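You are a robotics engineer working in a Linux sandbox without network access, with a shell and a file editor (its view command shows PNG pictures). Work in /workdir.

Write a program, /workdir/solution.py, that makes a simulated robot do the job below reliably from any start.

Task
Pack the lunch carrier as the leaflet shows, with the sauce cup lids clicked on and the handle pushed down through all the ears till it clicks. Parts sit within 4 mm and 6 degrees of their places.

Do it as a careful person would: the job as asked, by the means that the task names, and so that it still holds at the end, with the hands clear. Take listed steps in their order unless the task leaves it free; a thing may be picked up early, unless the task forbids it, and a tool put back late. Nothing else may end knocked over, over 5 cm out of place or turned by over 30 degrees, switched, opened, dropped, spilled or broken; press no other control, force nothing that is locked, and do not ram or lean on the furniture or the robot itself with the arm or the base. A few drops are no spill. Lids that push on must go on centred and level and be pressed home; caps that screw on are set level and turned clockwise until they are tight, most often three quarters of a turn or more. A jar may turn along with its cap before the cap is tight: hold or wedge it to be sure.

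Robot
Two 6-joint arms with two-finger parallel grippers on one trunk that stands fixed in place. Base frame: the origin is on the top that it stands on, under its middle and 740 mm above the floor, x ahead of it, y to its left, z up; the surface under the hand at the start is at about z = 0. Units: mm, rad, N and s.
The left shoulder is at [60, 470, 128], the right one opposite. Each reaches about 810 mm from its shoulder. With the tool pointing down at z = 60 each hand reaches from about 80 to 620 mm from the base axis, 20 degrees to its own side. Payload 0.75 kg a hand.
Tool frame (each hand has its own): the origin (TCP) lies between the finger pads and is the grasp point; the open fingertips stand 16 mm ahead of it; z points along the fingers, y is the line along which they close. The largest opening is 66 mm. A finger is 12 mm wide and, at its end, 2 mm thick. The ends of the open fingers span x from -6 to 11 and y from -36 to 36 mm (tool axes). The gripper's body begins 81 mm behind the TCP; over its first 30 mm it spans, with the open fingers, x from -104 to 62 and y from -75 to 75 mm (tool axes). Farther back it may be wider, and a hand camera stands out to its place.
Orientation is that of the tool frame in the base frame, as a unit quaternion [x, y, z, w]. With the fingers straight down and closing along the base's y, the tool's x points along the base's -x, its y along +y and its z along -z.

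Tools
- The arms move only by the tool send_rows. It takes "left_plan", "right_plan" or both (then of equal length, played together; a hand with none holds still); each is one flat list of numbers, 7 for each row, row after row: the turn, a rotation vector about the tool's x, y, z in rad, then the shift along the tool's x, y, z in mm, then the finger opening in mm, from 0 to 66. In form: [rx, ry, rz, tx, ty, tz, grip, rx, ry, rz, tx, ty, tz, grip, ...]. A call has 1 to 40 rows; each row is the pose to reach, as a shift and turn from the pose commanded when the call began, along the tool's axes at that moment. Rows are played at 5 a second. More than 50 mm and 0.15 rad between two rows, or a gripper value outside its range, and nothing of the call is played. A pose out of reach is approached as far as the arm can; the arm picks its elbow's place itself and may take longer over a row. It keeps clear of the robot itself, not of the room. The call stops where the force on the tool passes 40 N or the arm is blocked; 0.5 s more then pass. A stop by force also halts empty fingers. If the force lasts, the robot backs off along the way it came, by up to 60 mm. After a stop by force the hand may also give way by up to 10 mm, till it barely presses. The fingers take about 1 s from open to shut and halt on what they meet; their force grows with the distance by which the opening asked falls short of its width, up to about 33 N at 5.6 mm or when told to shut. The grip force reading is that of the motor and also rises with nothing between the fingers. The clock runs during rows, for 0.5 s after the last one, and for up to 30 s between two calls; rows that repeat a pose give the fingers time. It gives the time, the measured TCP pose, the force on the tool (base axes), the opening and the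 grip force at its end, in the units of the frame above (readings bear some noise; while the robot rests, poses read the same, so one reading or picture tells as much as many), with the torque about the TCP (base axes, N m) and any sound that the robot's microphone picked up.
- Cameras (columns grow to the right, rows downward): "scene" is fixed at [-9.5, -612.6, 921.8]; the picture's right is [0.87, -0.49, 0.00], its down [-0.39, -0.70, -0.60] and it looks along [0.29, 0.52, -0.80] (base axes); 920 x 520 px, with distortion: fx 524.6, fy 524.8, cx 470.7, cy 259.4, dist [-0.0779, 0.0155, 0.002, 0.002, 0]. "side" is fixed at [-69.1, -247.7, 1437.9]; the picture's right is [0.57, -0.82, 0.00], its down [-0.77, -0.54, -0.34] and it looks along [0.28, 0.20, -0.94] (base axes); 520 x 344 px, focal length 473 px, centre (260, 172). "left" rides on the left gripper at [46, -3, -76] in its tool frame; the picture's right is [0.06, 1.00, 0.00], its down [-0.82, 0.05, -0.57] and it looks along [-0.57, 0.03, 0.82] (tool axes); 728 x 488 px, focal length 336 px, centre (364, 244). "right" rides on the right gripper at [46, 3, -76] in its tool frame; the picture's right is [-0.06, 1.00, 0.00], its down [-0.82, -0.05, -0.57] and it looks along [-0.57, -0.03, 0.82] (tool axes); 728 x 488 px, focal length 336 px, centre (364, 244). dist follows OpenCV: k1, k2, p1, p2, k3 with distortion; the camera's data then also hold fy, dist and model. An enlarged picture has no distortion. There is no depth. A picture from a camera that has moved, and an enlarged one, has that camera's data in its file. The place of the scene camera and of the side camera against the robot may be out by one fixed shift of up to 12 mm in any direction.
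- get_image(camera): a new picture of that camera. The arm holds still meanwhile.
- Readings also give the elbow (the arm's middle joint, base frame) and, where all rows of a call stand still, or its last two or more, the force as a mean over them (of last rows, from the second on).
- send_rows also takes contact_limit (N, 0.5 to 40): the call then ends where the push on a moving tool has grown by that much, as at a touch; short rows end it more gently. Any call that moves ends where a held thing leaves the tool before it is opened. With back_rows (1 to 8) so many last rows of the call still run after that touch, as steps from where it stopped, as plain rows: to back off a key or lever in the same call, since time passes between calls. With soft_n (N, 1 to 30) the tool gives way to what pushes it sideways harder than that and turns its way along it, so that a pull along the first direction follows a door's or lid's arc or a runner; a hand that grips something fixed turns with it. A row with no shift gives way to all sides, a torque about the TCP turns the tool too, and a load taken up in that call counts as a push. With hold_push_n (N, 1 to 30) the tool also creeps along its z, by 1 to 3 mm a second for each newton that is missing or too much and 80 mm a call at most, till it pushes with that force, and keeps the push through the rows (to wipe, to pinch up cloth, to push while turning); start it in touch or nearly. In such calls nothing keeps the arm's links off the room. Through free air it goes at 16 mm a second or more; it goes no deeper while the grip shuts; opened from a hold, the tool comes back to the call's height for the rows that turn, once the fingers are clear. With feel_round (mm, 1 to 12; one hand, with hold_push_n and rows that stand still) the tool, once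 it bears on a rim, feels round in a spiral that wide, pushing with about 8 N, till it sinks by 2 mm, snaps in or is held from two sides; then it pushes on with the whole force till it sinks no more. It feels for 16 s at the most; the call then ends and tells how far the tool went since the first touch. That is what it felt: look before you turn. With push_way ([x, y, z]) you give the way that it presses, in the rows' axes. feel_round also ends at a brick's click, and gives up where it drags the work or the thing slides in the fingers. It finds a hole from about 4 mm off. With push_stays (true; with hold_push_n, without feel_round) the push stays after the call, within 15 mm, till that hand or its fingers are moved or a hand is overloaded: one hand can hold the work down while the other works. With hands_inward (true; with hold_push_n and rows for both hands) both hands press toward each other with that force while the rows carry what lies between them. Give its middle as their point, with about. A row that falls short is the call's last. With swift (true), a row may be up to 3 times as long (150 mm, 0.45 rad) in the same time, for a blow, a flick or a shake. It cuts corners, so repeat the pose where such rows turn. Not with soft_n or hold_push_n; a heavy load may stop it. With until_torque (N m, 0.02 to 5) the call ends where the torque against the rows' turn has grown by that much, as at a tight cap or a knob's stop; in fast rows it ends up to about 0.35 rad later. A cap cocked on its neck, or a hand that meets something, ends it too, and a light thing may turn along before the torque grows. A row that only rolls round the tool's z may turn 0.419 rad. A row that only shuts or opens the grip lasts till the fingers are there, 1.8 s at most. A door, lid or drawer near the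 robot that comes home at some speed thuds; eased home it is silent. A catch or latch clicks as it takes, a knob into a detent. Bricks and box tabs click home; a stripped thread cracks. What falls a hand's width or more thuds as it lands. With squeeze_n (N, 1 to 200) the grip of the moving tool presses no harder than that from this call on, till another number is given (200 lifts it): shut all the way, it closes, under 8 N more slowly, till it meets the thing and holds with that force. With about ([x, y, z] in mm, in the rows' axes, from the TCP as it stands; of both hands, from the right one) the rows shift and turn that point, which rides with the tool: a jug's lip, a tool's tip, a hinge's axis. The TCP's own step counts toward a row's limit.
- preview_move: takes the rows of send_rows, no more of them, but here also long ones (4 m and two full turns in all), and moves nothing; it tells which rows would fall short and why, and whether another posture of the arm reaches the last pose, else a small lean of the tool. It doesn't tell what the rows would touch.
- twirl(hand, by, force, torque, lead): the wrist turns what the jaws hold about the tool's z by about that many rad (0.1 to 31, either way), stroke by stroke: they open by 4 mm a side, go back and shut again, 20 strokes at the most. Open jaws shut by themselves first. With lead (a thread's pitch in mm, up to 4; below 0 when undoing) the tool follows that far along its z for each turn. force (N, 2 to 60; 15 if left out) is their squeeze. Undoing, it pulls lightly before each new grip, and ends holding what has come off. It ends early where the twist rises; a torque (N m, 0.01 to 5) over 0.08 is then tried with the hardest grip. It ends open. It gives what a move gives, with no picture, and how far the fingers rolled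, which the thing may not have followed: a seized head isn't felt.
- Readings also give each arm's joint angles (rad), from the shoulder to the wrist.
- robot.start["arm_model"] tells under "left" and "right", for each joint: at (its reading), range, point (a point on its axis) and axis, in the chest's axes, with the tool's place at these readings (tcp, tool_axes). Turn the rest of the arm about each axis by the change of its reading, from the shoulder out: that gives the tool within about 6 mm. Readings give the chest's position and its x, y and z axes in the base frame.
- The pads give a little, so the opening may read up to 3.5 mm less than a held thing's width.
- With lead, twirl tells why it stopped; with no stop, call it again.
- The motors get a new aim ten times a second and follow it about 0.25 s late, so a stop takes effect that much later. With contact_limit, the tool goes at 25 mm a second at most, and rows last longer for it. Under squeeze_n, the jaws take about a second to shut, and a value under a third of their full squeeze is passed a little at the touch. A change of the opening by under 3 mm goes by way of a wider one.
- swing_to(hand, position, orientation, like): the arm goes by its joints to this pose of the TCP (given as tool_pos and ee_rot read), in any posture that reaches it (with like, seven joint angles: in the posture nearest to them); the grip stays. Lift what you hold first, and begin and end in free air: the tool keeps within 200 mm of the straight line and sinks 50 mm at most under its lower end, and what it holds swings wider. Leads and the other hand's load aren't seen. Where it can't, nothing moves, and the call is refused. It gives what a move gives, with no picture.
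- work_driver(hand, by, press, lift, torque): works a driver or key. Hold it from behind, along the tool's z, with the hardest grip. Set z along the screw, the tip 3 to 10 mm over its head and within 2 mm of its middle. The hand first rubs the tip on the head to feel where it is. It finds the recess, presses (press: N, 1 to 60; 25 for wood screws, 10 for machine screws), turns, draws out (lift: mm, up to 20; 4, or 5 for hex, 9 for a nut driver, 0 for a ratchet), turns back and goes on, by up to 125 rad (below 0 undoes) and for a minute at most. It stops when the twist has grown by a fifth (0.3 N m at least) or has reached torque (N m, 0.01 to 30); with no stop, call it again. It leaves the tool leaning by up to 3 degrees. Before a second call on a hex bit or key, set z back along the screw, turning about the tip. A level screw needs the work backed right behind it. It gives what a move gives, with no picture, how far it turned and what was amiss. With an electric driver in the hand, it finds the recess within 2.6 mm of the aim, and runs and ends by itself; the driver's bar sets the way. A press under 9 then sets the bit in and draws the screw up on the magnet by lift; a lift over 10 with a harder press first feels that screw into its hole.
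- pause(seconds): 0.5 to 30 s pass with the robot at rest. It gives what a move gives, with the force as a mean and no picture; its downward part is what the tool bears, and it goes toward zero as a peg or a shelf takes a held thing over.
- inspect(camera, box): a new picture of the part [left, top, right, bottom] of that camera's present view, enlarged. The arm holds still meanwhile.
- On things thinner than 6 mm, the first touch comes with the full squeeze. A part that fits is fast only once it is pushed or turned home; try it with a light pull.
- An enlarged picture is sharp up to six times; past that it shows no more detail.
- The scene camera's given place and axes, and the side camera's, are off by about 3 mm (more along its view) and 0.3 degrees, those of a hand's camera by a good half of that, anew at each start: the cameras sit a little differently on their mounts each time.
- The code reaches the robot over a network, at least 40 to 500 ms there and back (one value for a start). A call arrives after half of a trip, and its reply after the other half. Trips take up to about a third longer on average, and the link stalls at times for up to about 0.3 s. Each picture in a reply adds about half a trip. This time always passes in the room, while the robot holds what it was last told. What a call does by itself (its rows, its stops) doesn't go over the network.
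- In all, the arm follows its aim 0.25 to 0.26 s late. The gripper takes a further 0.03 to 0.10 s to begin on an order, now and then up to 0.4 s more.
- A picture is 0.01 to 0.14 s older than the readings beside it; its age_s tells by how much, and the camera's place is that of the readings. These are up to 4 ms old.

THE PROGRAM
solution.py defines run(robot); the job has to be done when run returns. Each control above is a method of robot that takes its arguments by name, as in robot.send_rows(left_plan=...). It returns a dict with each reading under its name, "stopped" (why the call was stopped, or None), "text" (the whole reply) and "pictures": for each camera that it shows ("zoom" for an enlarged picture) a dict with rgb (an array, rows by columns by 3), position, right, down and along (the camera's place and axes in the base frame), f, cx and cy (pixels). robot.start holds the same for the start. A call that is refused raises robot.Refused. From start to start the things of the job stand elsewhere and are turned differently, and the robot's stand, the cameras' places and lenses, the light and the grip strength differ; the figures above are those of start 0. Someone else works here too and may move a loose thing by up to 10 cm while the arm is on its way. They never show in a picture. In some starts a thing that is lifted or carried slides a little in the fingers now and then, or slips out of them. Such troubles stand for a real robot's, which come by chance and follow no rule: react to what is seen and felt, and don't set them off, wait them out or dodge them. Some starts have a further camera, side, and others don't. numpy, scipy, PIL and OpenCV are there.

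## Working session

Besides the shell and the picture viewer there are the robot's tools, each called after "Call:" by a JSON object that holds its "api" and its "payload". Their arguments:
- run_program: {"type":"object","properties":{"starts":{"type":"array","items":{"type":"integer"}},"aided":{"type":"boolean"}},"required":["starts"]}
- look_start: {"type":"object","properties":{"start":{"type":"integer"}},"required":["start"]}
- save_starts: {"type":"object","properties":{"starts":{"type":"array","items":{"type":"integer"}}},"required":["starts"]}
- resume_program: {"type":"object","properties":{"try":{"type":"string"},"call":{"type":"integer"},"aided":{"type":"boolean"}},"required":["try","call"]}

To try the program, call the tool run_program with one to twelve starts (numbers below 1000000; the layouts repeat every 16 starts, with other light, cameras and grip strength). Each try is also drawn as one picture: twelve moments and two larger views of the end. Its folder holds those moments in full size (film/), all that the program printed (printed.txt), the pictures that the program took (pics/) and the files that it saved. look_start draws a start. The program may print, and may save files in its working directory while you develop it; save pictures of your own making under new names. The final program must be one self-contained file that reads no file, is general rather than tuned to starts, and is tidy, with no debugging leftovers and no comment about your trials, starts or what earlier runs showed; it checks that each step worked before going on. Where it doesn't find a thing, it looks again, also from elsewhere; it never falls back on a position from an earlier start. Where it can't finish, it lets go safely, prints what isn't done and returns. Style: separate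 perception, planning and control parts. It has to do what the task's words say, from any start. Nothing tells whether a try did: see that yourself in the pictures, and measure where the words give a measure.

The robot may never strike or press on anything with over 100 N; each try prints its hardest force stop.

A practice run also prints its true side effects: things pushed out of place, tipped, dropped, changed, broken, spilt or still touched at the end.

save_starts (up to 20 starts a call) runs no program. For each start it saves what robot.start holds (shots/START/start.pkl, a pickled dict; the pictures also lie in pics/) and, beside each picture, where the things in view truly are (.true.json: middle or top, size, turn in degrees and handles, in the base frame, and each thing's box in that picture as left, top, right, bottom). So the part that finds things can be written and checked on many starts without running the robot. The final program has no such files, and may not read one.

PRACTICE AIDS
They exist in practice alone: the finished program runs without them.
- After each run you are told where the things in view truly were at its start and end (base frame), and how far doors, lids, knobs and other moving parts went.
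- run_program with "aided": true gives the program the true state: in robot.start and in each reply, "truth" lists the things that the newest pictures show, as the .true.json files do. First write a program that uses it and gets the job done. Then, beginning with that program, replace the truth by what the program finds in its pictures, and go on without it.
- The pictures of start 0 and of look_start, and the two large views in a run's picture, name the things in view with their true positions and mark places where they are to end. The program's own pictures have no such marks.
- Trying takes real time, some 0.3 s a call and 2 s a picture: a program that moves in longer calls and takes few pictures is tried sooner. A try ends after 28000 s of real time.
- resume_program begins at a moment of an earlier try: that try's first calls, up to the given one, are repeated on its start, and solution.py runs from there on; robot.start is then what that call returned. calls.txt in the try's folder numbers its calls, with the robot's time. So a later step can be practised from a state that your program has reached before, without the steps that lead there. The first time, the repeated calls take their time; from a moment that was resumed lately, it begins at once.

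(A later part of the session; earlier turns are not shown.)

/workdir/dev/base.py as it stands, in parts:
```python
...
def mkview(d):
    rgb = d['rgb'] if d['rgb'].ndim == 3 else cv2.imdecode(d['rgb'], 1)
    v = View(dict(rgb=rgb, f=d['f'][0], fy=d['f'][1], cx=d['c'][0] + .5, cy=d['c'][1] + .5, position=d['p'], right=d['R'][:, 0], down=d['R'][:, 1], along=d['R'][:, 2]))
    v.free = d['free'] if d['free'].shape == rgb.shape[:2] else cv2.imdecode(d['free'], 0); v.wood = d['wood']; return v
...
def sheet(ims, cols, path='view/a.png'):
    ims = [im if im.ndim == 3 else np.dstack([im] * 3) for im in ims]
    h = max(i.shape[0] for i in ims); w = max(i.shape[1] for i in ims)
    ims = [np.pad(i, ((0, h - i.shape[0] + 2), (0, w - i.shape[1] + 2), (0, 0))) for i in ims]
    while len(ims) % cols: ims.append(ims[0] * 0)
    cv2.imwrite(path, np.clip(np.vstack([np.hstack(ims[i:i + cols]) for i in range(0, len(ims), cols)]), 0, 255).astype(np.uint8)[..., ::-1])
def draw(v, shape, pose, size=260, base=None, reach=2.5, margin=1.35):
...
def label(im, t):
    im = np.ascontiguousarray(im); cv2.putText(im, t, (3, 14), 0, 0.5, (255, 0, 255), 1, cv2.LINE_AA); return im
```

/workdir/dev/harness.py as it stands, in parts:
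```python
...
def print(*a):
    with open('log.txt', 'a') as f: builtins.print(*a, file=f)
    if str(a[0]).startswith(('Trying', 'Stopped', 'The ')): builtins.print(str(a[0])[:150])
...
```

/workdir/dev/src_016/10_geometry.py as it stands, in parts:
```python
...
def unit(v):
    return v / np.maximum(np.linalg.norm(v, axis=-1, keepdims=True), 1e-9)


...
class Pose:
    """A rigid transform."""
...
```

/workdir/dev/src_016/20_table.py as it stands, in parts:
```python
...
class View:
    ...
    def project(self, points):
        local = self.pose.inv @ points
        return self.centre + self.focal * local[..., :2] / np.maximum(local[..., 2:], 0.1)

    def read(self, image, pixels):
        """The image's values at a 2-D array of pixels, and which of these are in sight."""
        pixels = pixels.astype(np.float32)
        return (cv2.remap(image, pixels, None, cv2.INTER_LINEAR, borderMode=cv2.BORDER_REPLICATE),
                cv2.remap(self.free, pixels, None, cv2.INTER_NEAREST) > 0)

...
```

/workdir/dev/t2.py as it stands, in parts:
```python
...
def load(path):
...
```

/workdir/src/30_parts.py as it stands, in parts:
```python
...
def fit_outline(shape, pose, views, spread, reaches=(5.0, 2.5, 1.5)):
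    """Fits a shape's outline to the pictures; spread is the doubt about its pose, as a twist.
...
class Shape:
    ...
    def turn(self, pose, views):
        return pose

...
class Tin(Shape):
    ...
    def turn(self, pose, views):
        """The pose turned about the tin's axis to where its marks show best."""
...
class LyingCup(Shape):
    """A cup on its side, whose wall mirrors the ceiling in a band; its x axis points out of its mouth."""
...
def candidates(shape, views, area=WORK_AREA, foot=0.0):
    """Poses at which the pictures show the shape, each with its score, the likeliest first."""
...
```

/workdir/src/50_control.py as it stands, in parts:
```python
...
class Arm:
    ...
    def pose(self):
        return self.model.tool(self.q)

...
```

```bash
cd /workdir && cat src/60_job.py
```

```text
# ======================================================================================
# The job
# ======================================================================================

class Job:
    """Packs the carrier part by part, and repeats what did not work."""

    MOST_TROUBLES = 14

    def __init__(self, robot):
        self.robot = robot
        self.arms = left, right = Arm(robot, "left"), Arm(robot, "right")
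        left.partner, right.partner = right, left
        self.scene = Scene()
        self.planner = Planner(self.scene, self.arms)
        self.whole_scene = View(robot.start["pictures"]["scene"])
        self.table = None
        self.troubles, self.troubled = 0, False

    def work(self):
        while self.scene.to_do() or self.troubled:
            self.advance()
        self.stand_clear()

    def advance(self):
        """Takes the next step."""
        try:
            if self.troubled:
                self.recover()
                self.troubled = False
            elif self.scene.missing():
                self.survey()
            else:
                self.pack(self.scene.to_do()[0])
        except (Trouble, self.robot.Refused) as trouble:
            self.troubles, self.troubled = self.troubles + 1, True
            if self.troubles > self.MOST_TROUBLES:
                raise
            print(f"Trying again: {trouble}")

    def recover(self):
        """Frees the hands, and looks at the carrier if a hand was near it; the handle is kept for another try."""
        for arm in self.arms:
            self.check_hold(arm)
            if arm.held and self.scene.to_do() == [arm.held] and not self.scene.missing():
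                continue
            self.free_hand(arm)
            if self.scene.top.packed and gap(arm.pose, self.scene.top.pose) < 130:
                self.look_over_work(arm)

    def stand_clear(self):
        for action in (self.check_hold, self.free_hand, self.stand_by):
            for arm in self.arms:
                try:
                    action(arm)
                except (Trouble, self.robot.Refused) as trouble:
                    print(f"The {arm.side} hand may not be clear: {trouble}")

    # Looking

    def scene_view(self, points):
        view = View(self.robot.inspect(camera="scene", box=self.whole_scene.box_around(points))["pictures"]["zoom"])
        if self.table:
            view.pose, view.wood = self.table.camera, self.table.wood
        return view

    def survey(self):
        """Looks over the whole table, each time from other places."""
        views = [self.scene_view([(x, y + side, 0) for x in (30, 600) for side in (-150, 150)])
                 for y in (-420, -140, 140, 420)]
        if self.table is None:
            self.table = Table(views)
            self.whole_scene.pose = self.table.camera
        views += [arm.look(self.table) for arm in self.arms]
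        for poses in self.planner.survey_poses():
            follow({arm: self.planner.route(arm, pose) for arm, pose in zip(self.arms, poses)}, pace=1.5)
            views += [arm.look(self.table) for arm in self.arms]
        self.scene.survey(views)
        if self.scene.missing() and self.scene.top.packed:
            self.look_over_work(self.arms[self.troubles % 2])
        if self.scene.missing():
            raise Trouble("not to be seen: " + ", ".join(part.name for part in self.scene.missing()))

    def look_at_work(self, arm):
        """Pictures of the carrier from the working hand and from the other one.

        They tell how a held part sits in the hand, and are given with that part blanked out."""
        part, top = arm.held, self.scene.top
        around = self.scene.work_level @ np.vstack([Edge.circle(85, z, "", 12).points for z in (10, 65)])
        if part:
            around = np.vstack([around, arm.pose @ part.grip @ (1.15 * part.shape.hull())])
        views = [arm.look(self.table), arm.partner.look_closely(around)]
        views[1].hide_fingers(arm.pose, arm.width)
        if part:
            telling = views[1:] if part is self.scene.handle else views
            if not part.refit_grip([view.within(arm.pose) for view in part.sight(telling)]) and part.tries < 2:
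                raise Trouble(f"the {part.name} is not to be seen in the hand")
            for view in views:
                view.hide(arm.pose @ part.grip @ part.shape.hull())
        return views

    def look_over_work(self, arm):
        """Checks the carrier with an empty hand."""
        self.stand_by(arm.partner)
        if self.scene.handle.packed:
            self.scene.check_handle(self.look_at_work(arm)[1:])
        else:
            self.travel(arm, self.planner.over_work(arm))
            self.scene.check_carrier(self.look_at_work(arm))

    def measure_handle(self, arm):
        """Has the other hand look at the held handle and the carrier from three sides."""
        handle, views = arm.held, []
        around = np.vstack([arm.pose @ handle.grip @ (1.1 * handle.shape.hull()), self.scene.lid.pose @ self.scene.lid.shape.hull()])
        for pose in self.planner.side_lookouts(arm.partner):
            self.travel(arm.partner, pose)
            arm.partner.look(self.table)
            views.append(arm.partner.look_closely(np.vstack([around, around - 15 * UP])))
            views[-1].hide_fingers(arm.pose, arm.width)
        handle.find_legs([view.within(arm.pose) for view in views])
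        self.scene.follow_carrier(views)

    # Moving

    def travel(self, arm, goal):
        follow({arm: self.planner.route(arm, goal)}, pace=0.9 if arm.held else 1.7)

    def stand_by(self, arm):
        """Takes the hand out of the way, to where it watches the work."""
        lookout = self.planner.lookout(arm)
        if self.table and np.linalg.norm(arm.miss(lookout, (-100, 0, 0))) > 30:
            self.travel(arm, lookout)
            arm.look(self.table)

    def approach(self, arm, part):
        """Brings the hand close over the part, following it if it has been moved."""
        grasp = grasp_of(part)
        for _ in range(4):
            self.planner.face(arm, part)
            before = part.pose
            part.tried_grasps.append(before @ grasp.tool(part.lean))
            self.travel(arm, self.planner.overlook(arm, part))
            views = [arm.look(self.table)]
            self.scene.find(part, views)
            if gap(before, part.pose) < 10 and abs(wrap(before.yaw - part.pose.yaw)) < 0.2:
                arm.go((part.pose @ grasp.tool(part.lean)).backed(part.shape.height - grasp.tips[2] + 25), pace=1.7)
                views.append(arm.look(self.table))
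                if part.refit(views[1:], least=0.3) and part.refit(views, least=0.3):
                    return
        raise Trouble(f"the {part.name} does not stay where it is seen")

    def take_hold(self, part):
        """Closes the nearer hand on the part."""
        arm = part.arm = self.planner.arm_for(part)
        self.stand_by(arm.partner)
        self.approach(arm, part)
        grasp = grasp_of(part)
        goal = part.pose @ grasp.tool(part.lean)
        arm.grip(grasp.opening(part.lean))
        arm.settle(goal.backed(part.shape.height - grasp.tips[2] + 5), 1.0 if arm.opening < grasp.width + 10 else 2.0)
        arm.go(goal)
        for _ in range(3):
            if 1.5 < abs(arm.miss(goal)[2]) < 6:
                arm.go(goal.backed(9), goal)
        if arm.miss(goal)[2] >= 6:
            raise Trouble(f"the fingers do not get round the {part.name}")
        arm.grip(0.0, grasp.squeeze)
        if not grasp.fits(arm.width):
            raise Trouble(f"the fingers did not close on the {part.name}")
        part.tried_grasps.clear()
        if type(part.shape) is Roll and not part.lean and arm.width < grasp.width - 3:
            part.upset = RollOnEdge()
            raise Trouble(f"the {part.name} stands on its edge")
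        seen, part.grip = arm.pose.inv @ part.pose, goal.inv @ part.pose
        part.grip.p[::2] = seen.p[::2]
        arm.held, arm.load, arm.heard = part, grasp.weight, ""

    def carry(self, arm, height):
        """Carries the held part over its place, turned as it suits the arm."""
        if arm.aside(arm.goal) < 25:
            arm.go(arm.pose.raised(height - arm.miss(arm.goal)[2]), arm.goal.raised(height))
        else:
            arm.go(arm.pose.raised(75 if arm.held is self.scene.handle else 55))
            self.planner.turn_seat(arm, height)
            self.travel(arm, arm.goal.raised(height))

    def bring(self, arm, height):
        """Carries the held part over its place, and makes sure that all is ready for it."""
        part = arm.held
        self.carry(arm, height)
        views = self.look_at_work(arm)
        if part.base:
            self.scene.follow_carrier(views)
            if part.base.cover is part and not part.clicked:
                self.scene.find(part.base, views)
        else:
            self.scene.refresh([arm.partner.look(self.table), views[0]])
        if self.scene.to_do()[0] is not part or not part.base and not self.planner.is_free(part.place):
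            part.packed = part.clicked
            raise Trouble(f"the place of the {part.name} is not ready")
        part.packed = True

    def home_in(self, arm, height, within):
        """Holds the part close over its place, till a fresh look agrees."""
        for slack in (0.4, 0.6, 1.0, 1.5):
            arm.settle(arm.goal.raised(height), within)
            self.look_at_work(arm)
            if arm.aside(arm.goal) < within + slack:
                return
        raise Trouble(f"the {arm.held.name} does not come over its place")

    def press_home(self, arm, most):
        """Presses the held part down, no harder than it takes to click; tells whether it did."""
        part, pressed = arm.held, 0
        while not arm.heard_click and pressed < most:
            arm.press(4, part.grip.p)
            pressed += 4
        if pressed:
            arm.press(-pressed, part.grip.p)
        part.clicked |= arm.heard_click
        return part.clicked

    def let_go(self, arm):
        part, pose, opening = arm.held, arm.pose @ arm.held.grip, arm.width + grasp_of(arm.held).release
        level = part.place.p[2] if part.packed else part.shape.foot
        part.pose = Pose.flat(np.r_[pose.p[:2], level], pose.yaw)
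        part.grip = part.upset = arm.held = None
        arm.withdraw(opening)

    def check_hold(self, arm):
        """Notes what has become of the held part after a step was broken off."""
        part = arm.held
        if part:
            part.clicked |= part.shape.clicks and arm.heard_click
            if arm.heard_slip or not grasp_of(part).fits(arm.width):
                part.grip = part.upset = arm.held = None
                part.pose = part.place if part.packed else None

    def free_hand(self, arm):
        """Sets down what the hand still holds, and takes the fingers out of the way."""
        part = arm.held
        if part:
            if not part.packed:
                part.pose = self.planner.resting_place(arm)
                self.travel(arm, (part.pose @ part.grip.inv).raised(65))
                arm.settle((part.pose @ part.grip.inv).raised(48), 1.5)
            arm.lower((part.place if part.packed else part.pose) @ part.grip.inv)
            self.let_go(arm)
        elif arm.opening < OPEN or self.planner.clearance(arm, arm.q, OPEN) < 10:
            arm.withdraw(max(arm.opening, arm.width + 6))

    # The steps

    def pack(self, part):
        """Packs one part; one that is upset or stands too cramped is first set down elsewhere."""
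        if part is self.scene.tins[0]:
            part.seat = self.planner.work_spot(part)
        if not part.grip:
            self.take_hold(part)
        if part.lean or part.upset:
            part.arm.go(part.arm.pose.backed(30))
            return self.free_hand(part.arm)
        part.tries += 1
        ways = {Cup: self.put_in, Roll: self.put_in, CupLid: self.click_on, Handle: self.push_in}
        ways.get(type(part.shapes[0]), self.stack)(part.arm)
        self.let_go(part.arm)
        self.look_over_work(part.arm)

    def stack(self, arm):
        part = arm.held
        self.bring(arm, 35 if part is self.scene.lid else 60)
        self.home_in(arm, 10, 1.0 if part.base else 4.0)
        arm.sink_to(arm.goal.raised(-3))

    def put_in(self, arm):
        """Sets a part into a tin, or lets it go just above the floor where the fingers have no room."""
        part = arm.held
        self.bring(arm, 65)
        arm.settle(arm.goal.raised(48), 2.0)
        tips = (part.tin.pose.inv @ arm.goal @ (0, 0, TIP))[2]
        height = 0.0 if part.shape.round else Tin.DIVIDER - 5 - tips
        self.home_in(arm, height + 9, 1.0)
        arm.sink_to(arm.goal.raised(height))

    def click_on(self, arm):
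        """Presses a lid on its cup; then shifts both to the cup's place if they have strayed."""
        lid = arm.held
        if lid.clicked:
            return self.put_in(arm)
        for force in (12, 16, 20, 24):
            self.bring(arm, 55)
            arm.settle(arm.goal.raised(26), 2.0)
            self.home_in(arm, 12, 0.8)
            arm.sink_to(arm.goal.raised(-1))
            if self.press_home(arm, force if arm.miss(arm.goal)[2] < 5 else 0):
                break
        else:
            lid.packed = False
            raise Trouble(f"the {lid.name} does not click")
        for _ in range(3):
            if arm.aside(arm.goal) > 1.6:
                arm.settle(arm.goal.raised(7), 0.9)
                arm.sink_to(arm.goal.raised(0.5))

    def push_in(self, arm):
        """Leads the handle's legs down through the ears, tin by tin, till they click."""
        handle = arm.held
        first, *others = [tin.pose.p[2] + Tin.EAR - handle.place.p[2] for tin in reversed(self.scene.tins)]
        if not handle.clicked:
            self.carry(arm, first + 28)
            self.measure_handle(arm)
            self.home_in(arm, first + 17, 0.9)
            if not self.passes(arm, first):
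                arm.go(arm.pose.raised(25))
                raise Trouble(f"the {handle.name} does not go into the ears")
            handle.packed = True
            for height in others:
                self.thread(arm, height)
            arm.go(arm.goal, free=False)
        if not self.press_home(arm, 28):
            raise Trouble(f"the {handle.name} does not click")

    def passes(self, arm, height):
        """Lowers the handle's tips; tells whether they pass the ears at this height above its place."""
        arm.sink_to(arm.goal.raised(height - 10))
        return arm.miss(arm.goal)[2] < height - 6

    def thread(self, arm, height):
        """Gets the handle's tips through a lower pair of ears, trying to both sides."""
        for attempt, shift in enumerate((0, 1, -1, 2, -2)):
            goal = arm.held.place @ Pose((shift, 0, height)) @ arm.held.grip.inv
            arm.go(*([goal.raised(24)] if attempt else []), goal.raised(13), free=False)
            if self.passes(arm, height):
                return
        raise Trouble("the handle does not go through the ears")


def run(robot):
    job = Job(robot)
    try:
        job.work()
    except Exception as trouble:
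        job.stand_clear()
        print(f"Stopped: {trouble}. Not done: " + ", ".join(part.name for part in job.scene.to_do()) + ".")
    for part in job.scene.doubtful():
        print(f"The {part.name} may not sit right.")
```

```bash
cd /workdir && cat dev/mk.sh dev/harness.py dev/x.py dev/base.py dev/ed.py; ls dev
```

```text
#!/bin/bash
# mk.sh [last step] [run dir] [first step] [extra file]
cd /workdir; cat src/[0-6]*.py dev/harness.py $4 > solution.py
echo "LAST = ${1:-99}" >> solution.py
if [ -n "$2" ] && [ "$2" != "-" ]; then echo "RESUME = ('$2', $3)" >> solution.py; else echo "RESUME = None" >> solution.py; fi
python3 -c "import runpy; runpy.run_path('solution.py')"
import pickle, time, traceback, os, io
np.set_printoptions(suppress=True, linewidth=200, precision=1)
import builtins
def print(*a):
    with open('log.txt', 'a') as f: builtins.print(*a, file=f)
    if str(a[0]).startswith(('Trying', 'Stopped', 'The ')): builtins.print(str(a[0])[:150])
class Spy:
    def __init__(s, robot):
        s._r = robot; s.start = robot.start; s.Refused = robot.Refused; s.n = 0; s.log = []; s.truth = robot.start.get('truth'); s.t = 0; s.last = None
    def __getattr__(s, name):
        f = getattr(s._r, name)
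        def call(**kw):
            s.n += 1
            r = f(**kw); d = dict(r); d.pop('pictures', None)
            s.log.append((s.n, name, kw, d)); s.t = r.get('time', s.t)
            if 'time' in r: s.last = r
            if r.get('pictures') and r.get('truth'): s.truth = r['truth']
            odd = [l for l in r['text'].split('\n') if l and not l.startswith(('time', 'left_', 'right_', 'chest', 'left joints', 'right joints', 'truth'))]
            if odd and not r.get('pictures'): print('   #%d' % s.n, ' | '.join(odd)[:300])
            return r
        return call
SPY = None; VIEWS = []; FITS = []
def P(p): return '%s yaw %.1f tilt %s' % (p.p, np.degrees(p.yaw), np.degrees(p.R[:2, 2]))
def view_id(v):
    if not hasattr(v.tones, 'ident') and '_id' not in v.tones:
        v.tones['_id'] = len(VIEWS)
        VIEWS.append(dict(rgb=cv2.imencode('.png', v.rgb)[1].ravel(), f=v.focal, c=v.centre, p=v.pose.p, R=v.pose.R, free=cv2.imencode('.png', v.free)[1].ravel(), wood=v.wood, n=SPY.n, truth=SPY.truth))
    return v.tones['_id']
_fit = fit_outline
def fit_outline(shape, pose, views, spread, *a, **k):
    out = _fit(shape, pose, views, spread, *a, **k)
    FITS.append(dict(shape=(type(shape).__name__, dict(shape.__dict__)), pose=(pose.p, pose.R), out=(out[0].p, out[0].R), views=[(view_id(v), v.pose.p, v.pose.R) for v in views], spread=spread, a=a, k=k, share=out[1], n=SPY.n))
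    d = pose.twist_to(out[0])
    if len(views) < 8: print('   fit%d %s v%d share %.2f moved %s %s -> %s' % (len(FITS) - 1, type(shape).__name__, len(views), out[1], d[:3], np.degrees(d[3:]), out[0].p))
    return out
def traced(cls, name, after):
    f = getattr(cls, name)
    def g(self, *a, **k):
        r = f(self, *a, **k); after(self, r, *a, **k); return r
    setattr(cls, name, g)
def held(arm):
    if not arm.held: return ''
    tr = ' '.join('%s%s/%d/%d' % (t['name'][:2], [int(c) for c in t['centre']], t['yaw'], t['tilt']) for t in (SPY.last.get('truth') or []) if t['name'].endswith('tin') or t['name'] == 'carrier handle') if 'handle' in arm.held.name else ''
    return ' held ' + P(arm.held.place.inv @ arm.pose @ arm.held.grip) + ' F %s ' % SPY.last[arm.side + '_wrist_force'] + tr
traced(Arm, 'go', lambda s, r, *g, **k: print('   go #%d miss %s%s' % (SPY.n, s.miss(g[-1]), held(s))))
traced(Arm, 'grip', lambda s, r, *a, **k: print('   grip #%d %s width %.1f force %.1f' % (SPY.n, s.side, s.width, SPY.last[s.side + '_grip_force'])))
traced(Arm, 'press', lambda s, r, *a, **k: print('   press #%d %.0f %s' % (SPY.n, a[0], held(s))))
_adapt = Arm.adapt; ADAPT = []
def adapt(s, goal, way, before):
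    ADAPT.append(dict(n=SPY.n, side=s.side, goal=goal, way=way, before=before, q=s.q, aim=s.aim, load=s.load, surprise=s.surprise.copy(), held=s.held and s.held.name)); _adapt(s, goal, way, before)
Arm.adapt = adapt
_learn = Calibration.learn; LEARN = []
def learn(s, q, cam, cov):
    d = s.expect_camera(q)[0].twist_to(cam); LEARN.append((s.chain.shoulder[1] > 0, q, cam.p, cam.R, cov, d, SPY.n)); _learn(s, q, cam, cov)
Calibration.learn = learn
class Pk(pickle.Pickler):
    def persistent_id(s, o):
        if isinstance(o, Spy): return 'robot'
        if isinstance(o, type) and globals().get(o.__name__) is o and o.__module__ == Pose.__module__: return o.__name__
class Un(pickle.Unpickler):
    def persistent_load(s, i): return SPY if i == 'robot' else G[i]
G = dict(globals())
def report(job):
    tr = SPY.truth or []
    base = [t for t in tr if t['name'] == job.scene.top.name]
    if base:
        B = Pose.flat(base[0]['centre'][:2] + [0], np.radians(base[0]['yaw']))
        print('  TRUE', '; '.join('%s %s yaw %.0f tilt %s' % (t['name'], B.inv @ t['centre'], np.degrees(wrap(np.radians(t['yaw']) - B.yaw, np.pi)), t.get('tilt')) for t in tr if np.hypot(*(B.inv @ t['centre'])[:2]) < 70))
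    B = job.scene.top.pose.raised(-job.scene.top.pose.p[2])
    print('  SEEN', '; '.join('%s %s yaw %.1f' % (p.name, (B.inv @ p.pose).p, np.degrees(wrap(p.pose.yaw - B.yaw, np.pi))) for p in job.scene.parts if p.packed))
_advance = Job.advance; _run = run
class Enough(BaseException): pass
def advance(job):
    job.count = i = getattr(job, 'count', -1) + 1
    for a in job.arms:
        if a.view: a.view.tones = {}
    Pk(open('state%d.pkl' % SPY.n, 'wb')).dump((job, SPY.n))
    todo = job.scene.to_do(); k = job.scene.in_order.index(todo[0]) + 1 if todo else 0
    what = 'recover' if job.troubled else 'survey' if job.scene.missing() else '%d %s' % (k, todo[0].name)
    if k > LAST and what[0].isdigit(): raise Enough
    print('STEP %s after call %d t=%.0f cpu %.0f' % (what, SPY.n, SPY.t, time.process_time())); STEPS.append(what.split()[0][:3])
    _advance(job)
    if job.scene.top.pose: report(job)
Job.advance = advance; STEPS = []
def trouble_init(s, *a):
    Exception.__init__(s, *a); print('   TROUBLE', a, [f.name for f in traceback.extract_stack()[-7:-1]])
Trouble.__init__ = trouble_init
_work = Job.work
def work(job):
    try: _work(job)
    except Exception: print(traceback.format_exc()); raise
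Job.work = work
def run(robot):
    global SPY, Job
    SPY = Spy(robot); t0 = time.time()
    try:
        if RESUME:
            job, SPY.n = Un(open('/workdir/runs/%s/state%d.pkl' % RESUME, 'rb')).load()
            Job.__init__ = lambda s, r: s.__dict__.update(job.__dict__)
        _run(SPY)
    except Enough: pass
    finally:
        builtins.print(' '.join(STEPS), '| calls', SPY.n, 'real', int(time.time() - t0))
        pickle.dump(dict(log=SPY.log, views=VIEWS, fits=FITS, learn=LEARN, adapt=ADAPT), open('log.pkl', 'wb'))
import sys
# fixture: knock things over first, then let the job find and right them
_adv2 = Job.advance
FIX = [(1, UpturnedCup(), 0.0), (2, UpturnedCup(), 2.0), (6, RollOnEdge(), 0.0)]
def adv2(job):
    if job.table and not job.scene.missing() and not job.troubled and not getattr(job, 'fixed', 0):
        job.fixed = 1
        for k, shape, turn in FIX:
            part = job.scene.in_order[k]; normal = part.shape
            fake = copy.copy(shape); fake.outline = normal.outline; fake.__dict__ = dict(fake.__dict__)
            print('FIXTURE', part.name, SPY.n)
            part.upset = fake
            job.take_hold(part); part.arm.go(part.arm.pose.backed(30))
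            part.pose = part.pose.turned(turn)
            job.free_hand(part.arm)
        for f in FITS: f['shape'][1].pop('outline', None)
        for k, _, _ in FIX: job.scene.in_order[k].pose = None
    _adv2(job)
Job.advance = adv2
_pack = Job.pack
def pack(job, part):
    ups = [p for p in job.scene.in_order if p.upset]
    if not ups: raise Enough
    print('UPSET', [(p.name, type(p.upset).__name__, P(p.pose)) for p in ups]); _pack(job, ups[0])
    job.approach(ups[0].arm, ups[0])
Job.pack = pack
import sys, time, glob, pickle; sys.path.insert(0, 'dev')
exec(''.join(open(f).read() for f in sorted(glob.glob('src/*.py'))))
np.set_printoptions(suppress=True, linewidth=200, precision=2)
def mkview(d):
    rgb = d['rgb'] if d['rgb'].ndim == 3 else cv2.imdecode(d['rgb'], 1)
    v = View(dict(rgb=rgb, f=d['f'][0], fy=d['f'][1], cx=d['c'][0] + .5, cy=d['c'][1] + .5, position=d['p'], right=d['R'][:, 0], down=d['R'][:, 1], along=d['R'][:, 2]))
    v.free = d['free'] if d['free'].shape == rgb.shape[:2] else cv2.imdecode(d['free'], 0); v.wood = d['wood']; return v
def loadsv(n):
    vs, tr = pickle.load(open('dev/sv_%s.pkl' % n, 'rb')); return [mkview(d) for d in vs], tr
def sheet(ims, cols, path='view/a.png'):
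    ims = [im if im.ndim == 3 else np.dstack([im] * 3) for im in ims]
    h = max(i.shape[0] for i in ims); w = max(i.shape[1] for i in ims)
    ims = [np.pad(i, ((0, h - i.shape[0] + 2), (0, w - i.shape[1] + 2), (0, 0))) for i in ims]
    while len(ims) % cols: ims.append(ims[0] * 0)
    cv2.imwrite(path, np.clip(np.vstack([np.hstack(ims[i:i + cols]) for i in range(0, len(ims), cols)]), 0, 255).astype(np.uint8)[..., ::-1])
def draw(v, shape, pose, size=260, base=None, reach=2.5, margin=1.35):
    c = pose @ (0, 0, shape.height / 2); px = v.project(c); r = margin * max(shape.radius, shape.height / 2) * v.focal[0] / max((v.pose.inv @ c)[2], 20)
    if (v.pose.inv @ c)[2] < 20 or (px < -r / 3).any() or (px > v.size + r / 3).any(): return None
    r = min(r, 400)
    k = size / 2 / r; M = np.array([[k, 0, size / 2 - k * px[0]], [0, k, size / 2 - k * px[1]]])
    src = v.rgb if base is None else np.dstack([np.clip(tone(v, base) * 200, 0, 255).astype(np.uint8)] * 3)
    im = cv2.warpAffine(src, M, (size, size), flags=cv2.INTER_CUBIC)
    if hasattr(shape, 'outline'):
        for e in shape.outline(pose.inv @ v.pose.p):
            if not len(e.points): continue
            w = pose @ e.points; w = w + e.swell * unit(np.cross(w - v.pose.p, e.tangents @ pose.R.T))
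            for q in v.project(w): cv2.circle(im, tuple(int(a) for a in np.clip((M[:, :2] @ q + M[:, 2]) * 16, -1e6, 1e6)), 10, (0, 255, 0), -1, cv2.LINE_AA, 4)
    return im
class Log:
    def __init__(s, run):
        s.__dict__ = pickle.load(open(glob.glob('runs/%s*' % run.replace('_', '_start') if '_' not in run else 'runs/' + run.replace('_', '_start'))[0] + '/log.pkl', 'rb'))
    def view(s, i): return mkview(s.views[i])
    def fit(s, i):
        f = s.fits[i]; sh = object.__new__(globals()[f['shape'][0]]); sh.__dict__.update(f['shape'][1]); vs = []
        for j, p, R in f['views']: v = s.view(j); v.pose = Pose(p, R); v.id = j; vs.append(v)
        return sh, Pose(*f['pose']), Pose(*f['out']), vs, f
def label(im, t):
    im = np.ascontiguousarray(im); cv2.putText(im, t, (3, 14), 0, 0.5, (255, 0, 255), 1, cv2.LINE_AA); return im
def sub(path, a, b, n=1):
    s = open(path).read(); assert s.count(a) >= 1, (path, a); open(path, 'w').write(s.replace(a, b) if n == 0 else s.replace(a, b, n))
def between(path, a, b, new):
    s = open(path).read(); i = s.index(a); j = s.index(b, i + 1) if b else len(s); open(path, 'w').write(s[:i] + new + s[j:])
G, T, PT, S, PL, C, J = ['src/%s.py' % n for n in '10_geometry 20_table 30_parts 35_scene 40_plan 50_control 60_job'.split()]
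a1.py
a10.py
a11.py
a12.py
a13.py
a14.py
a2.py
a3.py
a4.py
a5.py
a6.py
a7.py
a8.py
a9.py
at.py
base.py
chg.py
cl.py
cl2.py
cl3.py
e1.py
e2.py
e3.py
e4.py
e5.py
ed.py
ev.py
fake.py
foot.py
fv.py
gb.py
h1.py
h2.py
harness.py
jl.py
kin.py
lib0.py
mk.sh
mont.py
pr.py
reg.py
rel.py
replay.py
rolls.py
sl.py
slips.py
sol.py
src_016
sv_1.pkl
sv_13.pkl
sv_2.pkl
sv_6.pkl
t1.py
t2.py
t3.py
t4.py
t5.py
t6.py
t7.py
t8.py
t9.py
tile.py
tr.py
true0.pkl
ups.pkl
ups_mk.py
views0.pkl
x.py
x1.py
x2.py
x2a.py
x2b.py
```

```bash
cd /workdir && cat dev/ups_mk.py; cat > dev/u1.py <<'E'
exec(open('dev/base.py').read())
U = pickle.load(open('dev/ups.pkl','rb'))
for i,(run,call,vs,tr) in enumerate(U):
    print(i,run,call,len(vs),[(t['name'][:9],[int(c) for c in t['centre']],int(t['yaw']),t.get('tilt')) for t in tr if t['name'] in('sauce cup',) or 'roll' in t['name'] and t.get('tilt',0)>20])
print(U[4][3][0]); print([t for t in U[4][3] if 'cup' in t['name']])
E
python3 dev/u1.py
```

```text
exec(open('dev/base.py').read())
from collections import Counter
out=[]
for run in ('020_19','021_31','021_32','020_28'):
    L=Log(run); cnt=Counter(d['n'] for d in L.views); k=0
    for n,c in cnt.items():
        if c>=14 and n>40:
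            k+=1
            if run.startswith('020') and k>4: continue
            vs=[d for d in L.views if d['n']==n]
            tr={}
            for m,name,kw,r in L.log:
                if n-32<m<=n:
                    for t in r.get('truth') or []: tr[t['name'],round(t['centre'][0]/8),round(t['centre'][1]/8)]=t
            out.append((run,n,vs,list(tr.values())))
pickle.dump(out,open('dev/ups.pkl','wb'))
ims=[]
class Sh: radius=28; height=0
for run,n,vs,tr in out:
    print(run,n,[(t['name'][-4:],t['centre'],t['tilt']) for t in tr if t['tilt']>20])
for idx,sel in ((4,0),(4,1),(7,0),(7,1),(13,0)):
    run,n,vs,tr=out[idx]; t=[t for t in tr if t['tilt']>20 and 'cup' in t['name']]; t=sorted(t,key=lambda t:-t['tilt'])[sel]; row=[]
    for d in vs:
        v=mkview(d); p=np.add(t['centre'],(8,-4,0) if run=='021_31' else (-2,6,0)); im=draw(v,Sh,Pose(p),150)
        if im is not None and v.read(v.free,v.project(np.array([[p]])))[1].all(): row.append(im)
    ims+= (row[-8:]+[row[0]*0]*8)[:8]
sheet(ims,8)
0 020_19 111 16 [('sauce cup', [418, 326, 16], -130, 0), ('sauce cup', [327, 293, 16], 10, 0)]
1 020_19 188 16 [('sauce cup', [225, -27, 23], 134, 0), ('sauce cup', [383, 283, 22], -61, 87)]
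2 020_19 233 16 [('sauce cup', [225, -27, 23], 134, 0), ('sauce cup', [383, 283, 22], -61, 87)]
3 020_19 278 16 [('sauce cup', [225, -27, 23], 134, 0), ('sauce cup', [383, 283, 22], -61, 87)]
4 021_31 136 16 [('sauce cup', [299, 474, 21], -148, 86), ('sauce cup', [373, 278, 21], -49, 87), ('spring ro', [323, -283, 14], 171, 138)]
5 021_31 170 16 [('sauce cup', [299, 474, 21], -148, 86), ('sauce cup', [373, 278, 21], -49, 87), ('spring ro', [323, -283, 14], 171, 138)]
6 021_31 204 16 [('sauce cup', [299, 474, 21], -148, 86), ('sauce cup', [373, 278, 21], -49, 87), ('spring ro', [323, -283, 14], 171, 138)]
7 021_32 142 16 [('sauce cup', [360, 215, 21], 152, 87), ('spring ro', [114, -157, 15], -51, 90), ('sauce cup', [275, 294, 21], -172, 88)]
8 021_32 176 16 [('sauce cup', [360, 215, 21], 152, 87), ('spring ro', [114, -157, 15], -51, 90), ('sauce cup', [275, 294, 21], -172, 88)]
9 021_32 210 16 [('sauce cup', [360, 215, 21], 152, 87), ('spring ro', [114, -157, 15], -51, 90), ('sauce cup', [275, 294, 21], -172, 88)]
10 021_32 244 16 [('sauce cup', [360, 215, 21], 152, 87), ('spring ro', [114, -157, 15], -51, 90), ('sauce cup', [275, 294, 21], -172, 88)]
11 021_32 278 16 [('sauce cup', [360, 215, 21], 152, 87), ('spring ro', [114, -157, 15], -51, 90), ('sauce cup', [275, 294, 21], -172, 88)]
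12 021_32 312 16 [('sauce cup', [360, 215, 21], 152, 87), ('spring ro', [114, -157, 15], -51, 90), ('sauce cup', [275, 294, 21], -172, 88)]
13 021_32 373 16 [('sauce cup', [358, 199, 16], -145, 180), ('spring ro', [114, -157, 15], -51, 90), ('sauce cup', [275, 294, 21], -172, 88)]
14 021_32 434 16 [('sauce cup', [341, 185, 22], -59, 87), ('spring ro', [114, -157, 15], -51, 90), ('sauce cup', [275, 294, 21], -172, 88)]
15 021_32 474 16 [('sauce cup', [341, 185, 22], -59, 87), ('spring ro', [114, -157, 15], -51, 90), ('sauce cup', [275, 294, 21], -172, 88)]
16 021_32 535 16 []
17 021_32 569 16 []
18 021_32 630 16 [('sauce cup', [343, 148, 21], -67, 88), ('spring ro', [114, -157, 15], -51, 90), ('sauce cup', [275, 294, 21], -172, 88)]
19 021_32 700 16 [('sauce cup', [329, 162, 16], -121, 0), ('spring ro', [114, -157, 15], -51, 90), ('sauce cup', [275, 294, 21], -172, 88)]
20 021_32 734 16 [('sauce cup', [329, 162, 16], -121, 0), ('spring ro', [114, -157, 15], -51, 90), ('sauce cup', [275, 294, 21], -172, 88)]
21 021_32 768 16 [('sauce cup', [329, 162, 16], -121, 0), ('spring ro', [114, -157, 15], -51, 90), ('sauce cup', [275, 294, 21], -172, 88)]
22 020_28 142 16 [('sauce cup', [189, -63, 23], 81, 0), ('sauce cup', [126, 250, 16], 176, 0)]
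23 020_28 307 16 [('sauce cup', [189, -64, 23], 81, 0), ('spring ro', [230, -272, 19], 82, 90), ('sauce cup', [205, -9, 23], 144, 0)]
24 020_28 352 16 [('sauce cup', [189, -64, 23], 81, 0), ('spring ro', [230, -272, 19], 82, 90), ('sauce cup', [205, -9, 23], 144, 0)]
25 020_28 397 16 [('sauce cup', [189, -64, 23], 81, 0), ('spring ro', [230, -272, 19], 82, 90), ('sauce cup', [205, -9, 23], 144, 0)]
{'name': 'teal tin', 'centre': [220.0, 35.0, 26.0], 'size': [139.0, 120.0, 52.0], 'yaw': -42.0, 'tilt': 0, 'foot_top_z': [0.0, 52.0]}
[{'name': 'sauce cup', 'centre': [299.0, 474.0, 21.0], 'size': [43.0, 43.0, 31.0], 'yaw': -148.0, 'tilt': 86, 'foot_top_z': [-5.0, 48.0]}, {'name': 'sauce cup', 'centre': [373.0, 278.0, 21.0], 'size': [43.0, 43.0, 31.0], 'yaw': -49.0, 'tilt': 87, 'foot_top_z': [-10.0, 52.0]}, {'name': 'sauce cup lid', 'centre': [418.0, 430.0, 6.0], 'size': [50.0, 50.0, 12.0], 'yaw': 157.0, 'tilt': 0, 'foot_top_z': [0.0, 12.0]}, {'name': 'sauce cup lid', 'centre': [110.0, 309.0, 6.0], 'size': [50.0, 50.0, 12.0], 'yaw': 92.0, 'tilt': 0, 'foot_top_z': [0.0, 12.0]}]
```

```bash
cd /workdir && cat > dev/u2.py <<'E'
exec(open('dev/base.py').read())
U = pickle.load(open('dev/ups.pkl','rb'))
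class Sh: radius=30; height=0
ims=[]
for idx,p in ((1,(383,283)),(4,(299,474)),(4,(373,278)),(7,(360,215)),(7,(275,294)),(14,(341,185))):
    run,n,vs,tr=U[idx]; row=[]
    off={'021_31':(8,-4),'021_32':(-2,6),'020_19':(0,0)}[run]
    p=np.r_[np.add(p,off),21]
    for k,d in enumerate(vs):
        v=mkview(d); im=draw(v,Sh,Pose(p),190)
        if im is not None and v.read(v.free,v.project(np.array([[p]])))[1].all():
            e=v.pose.p-p
            row.append(label(im,'%d el%d d%d'%(k,np.degrees(np.arcsin(unit(e)[2])),np.linalg.norm(e))))
    ims+= (row[-8:]+[row[0]*0]*8)[:8]
sheet(ims,8)
E
python3 dev/u2.py
```

```text
(no output)
```

View /workdir/view/a.png

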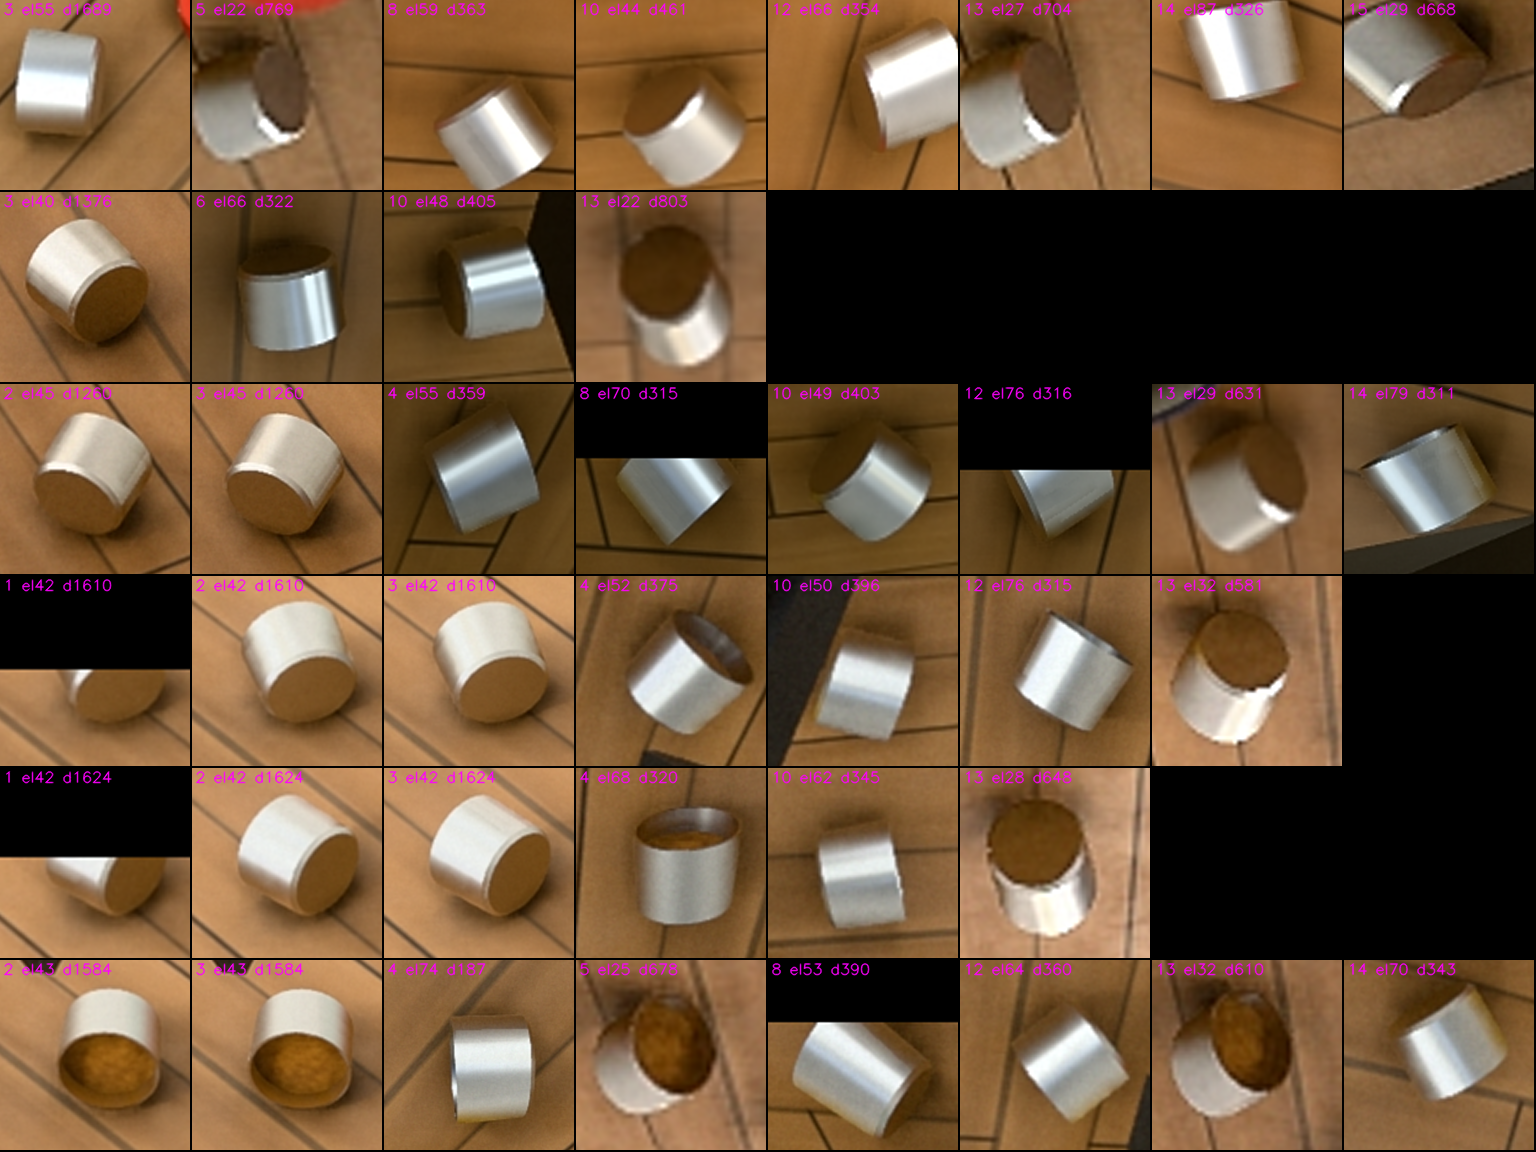

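```bash
cd /workdir && cat > dev/u3.py <<'E'
exec(open('dev/base.py').read())
U = pickle.load(open('dev/ups.pkl','rb'))
ims=[]
for idx in map(int,sys.argv[1:]):
    run,n,vs,tr=U[idx]; views=[mkview(d) for d in vs]
    print(idx,run,[([int(c) for c in t['centre']],int(t['yaw']),t['tilt']) for t in tr if t['name']=='sauce cup' and t['tilt']>20])
    sh=LyingCup(); sh.least=0.2
    for s,p in candidates(sh,views)[:5]:
        near=min(tr,key=lambda t:np.hypot(*(p.p-t['centre'])[:2]))
        p1=fit_outline(sh,p,views,(5,5,.1,1e-4,1e-4,.1),(8.,4.))[0]
        p2=sh.turn(p1,views)
        p3,share,cov=fit_outline(sh,p2,views,(4,4,1e-3,1e-4,1e-4,.06))
        print('   %.2f'%s,p.p[:2],near['name'],int(np.hypot(*(p.p-near['centre'])[:2])),'->',p3.p[:2],'yaw %.0f share %.2f'%(np.degrees(p3.yaw),share))
        if near['name']=='sauce cup' and near['tilt']>20:
            row=[im for im in (draw(v,sh,p3,170) for v in views) if im is not None]; ims+=(row[-8:]+[row[0]*0]*8)[:8]
sheet(ims,8)
E
python3 dev/u3.py 1 4 7 14
```

```text
1 020_19 [([383, 283, 22], -61, 87)]
   0.94 [393. 290.] sauce cup 12 -> [396.28 289.88] yaw -154 share 0.39
   0.62 [33. 52.] spring roll 175 -> [33.17 50.43] yaw 56 share 0.38
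   0.60 [574. -72.] handle holder 163 -> [576.09 -79.84] yaw 26 share 0.34
   0.54 [ 7. 60.] spring roll 198 -> [12.2  53.41] yaw -14 share 0.19
   0.52 [ 17. -57.] spring roll 128 -> [ 22.79 -55.94] yaw -12 share 0.34
4 021_31 [([299, 474, 21], -148, 86), ([373, 278, 21], -49, 87)]
   0.91 [376. 275.] sauce cup 4 -> [381.77 275.2 ] yaw -152 share 0.37
   0.88 [302. 468.] sauce cup 6 -> [301.53 473.57] yaw -55 share 0.40
   0.65 [ 28. 599.] sauce cup 298 -> [ 25.58 603.57] yaw 1 share 0.23
   0.54 [ 554. -599.] tin lid 364 -> [ 554. -599.] yaw 0 share 0.00
   0.51 [563.  41.] yellow tin 164 -> [566.25  37.5 ] yaw -179 share 0.33
7 021_32 [([360, 215, 21], 152, 87), ([275, 294, 21], -172, 88)]
   0.85 [357. 222.] sauce cup 7 -> [358.73 222.41] yaw -120 share 0.47
   0.81 [273. 296.] sauce cup 2 -> [271.95 297.41] yaw -87 share 0.43
   0.60 [ 72. 594.] sauce cup 362 -> [ 72.64 594.49] yaw -81 share 0.32
   0.59 [ 562. -175.] handle holder 114 -> [ 558.5  -173.26] yaw 20 share 0.18
   0.50 [ 558. -148.] handle holder 118 -> [ 557.85 -156.49] yaw 5 share 0.15
14 021_32 [([341, 185, 22], -59, 87), ([275, 294, 21], -172, 88)]
   0.91 [345. 193.] sauce cup 8 -> [344.66 192.2 ] yaw -127 share 0.59
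   0.79 [273. 295.] sauce cup 2 -> [275.79 301.16] yaw -62 share 0.39
   0.58 [ 556. -123.] handle holder 128 -> [ 559.14 -128.82] yaw -162 share 0.22
   0.47 [ 295. -209.] square dish 52 -> [ 289.99 -209.02] yaw 30 share 0.17
   0.47 [299. -25.] teal tin 61 -> [299.37 -21.94] yaw -121 share 0.25
```

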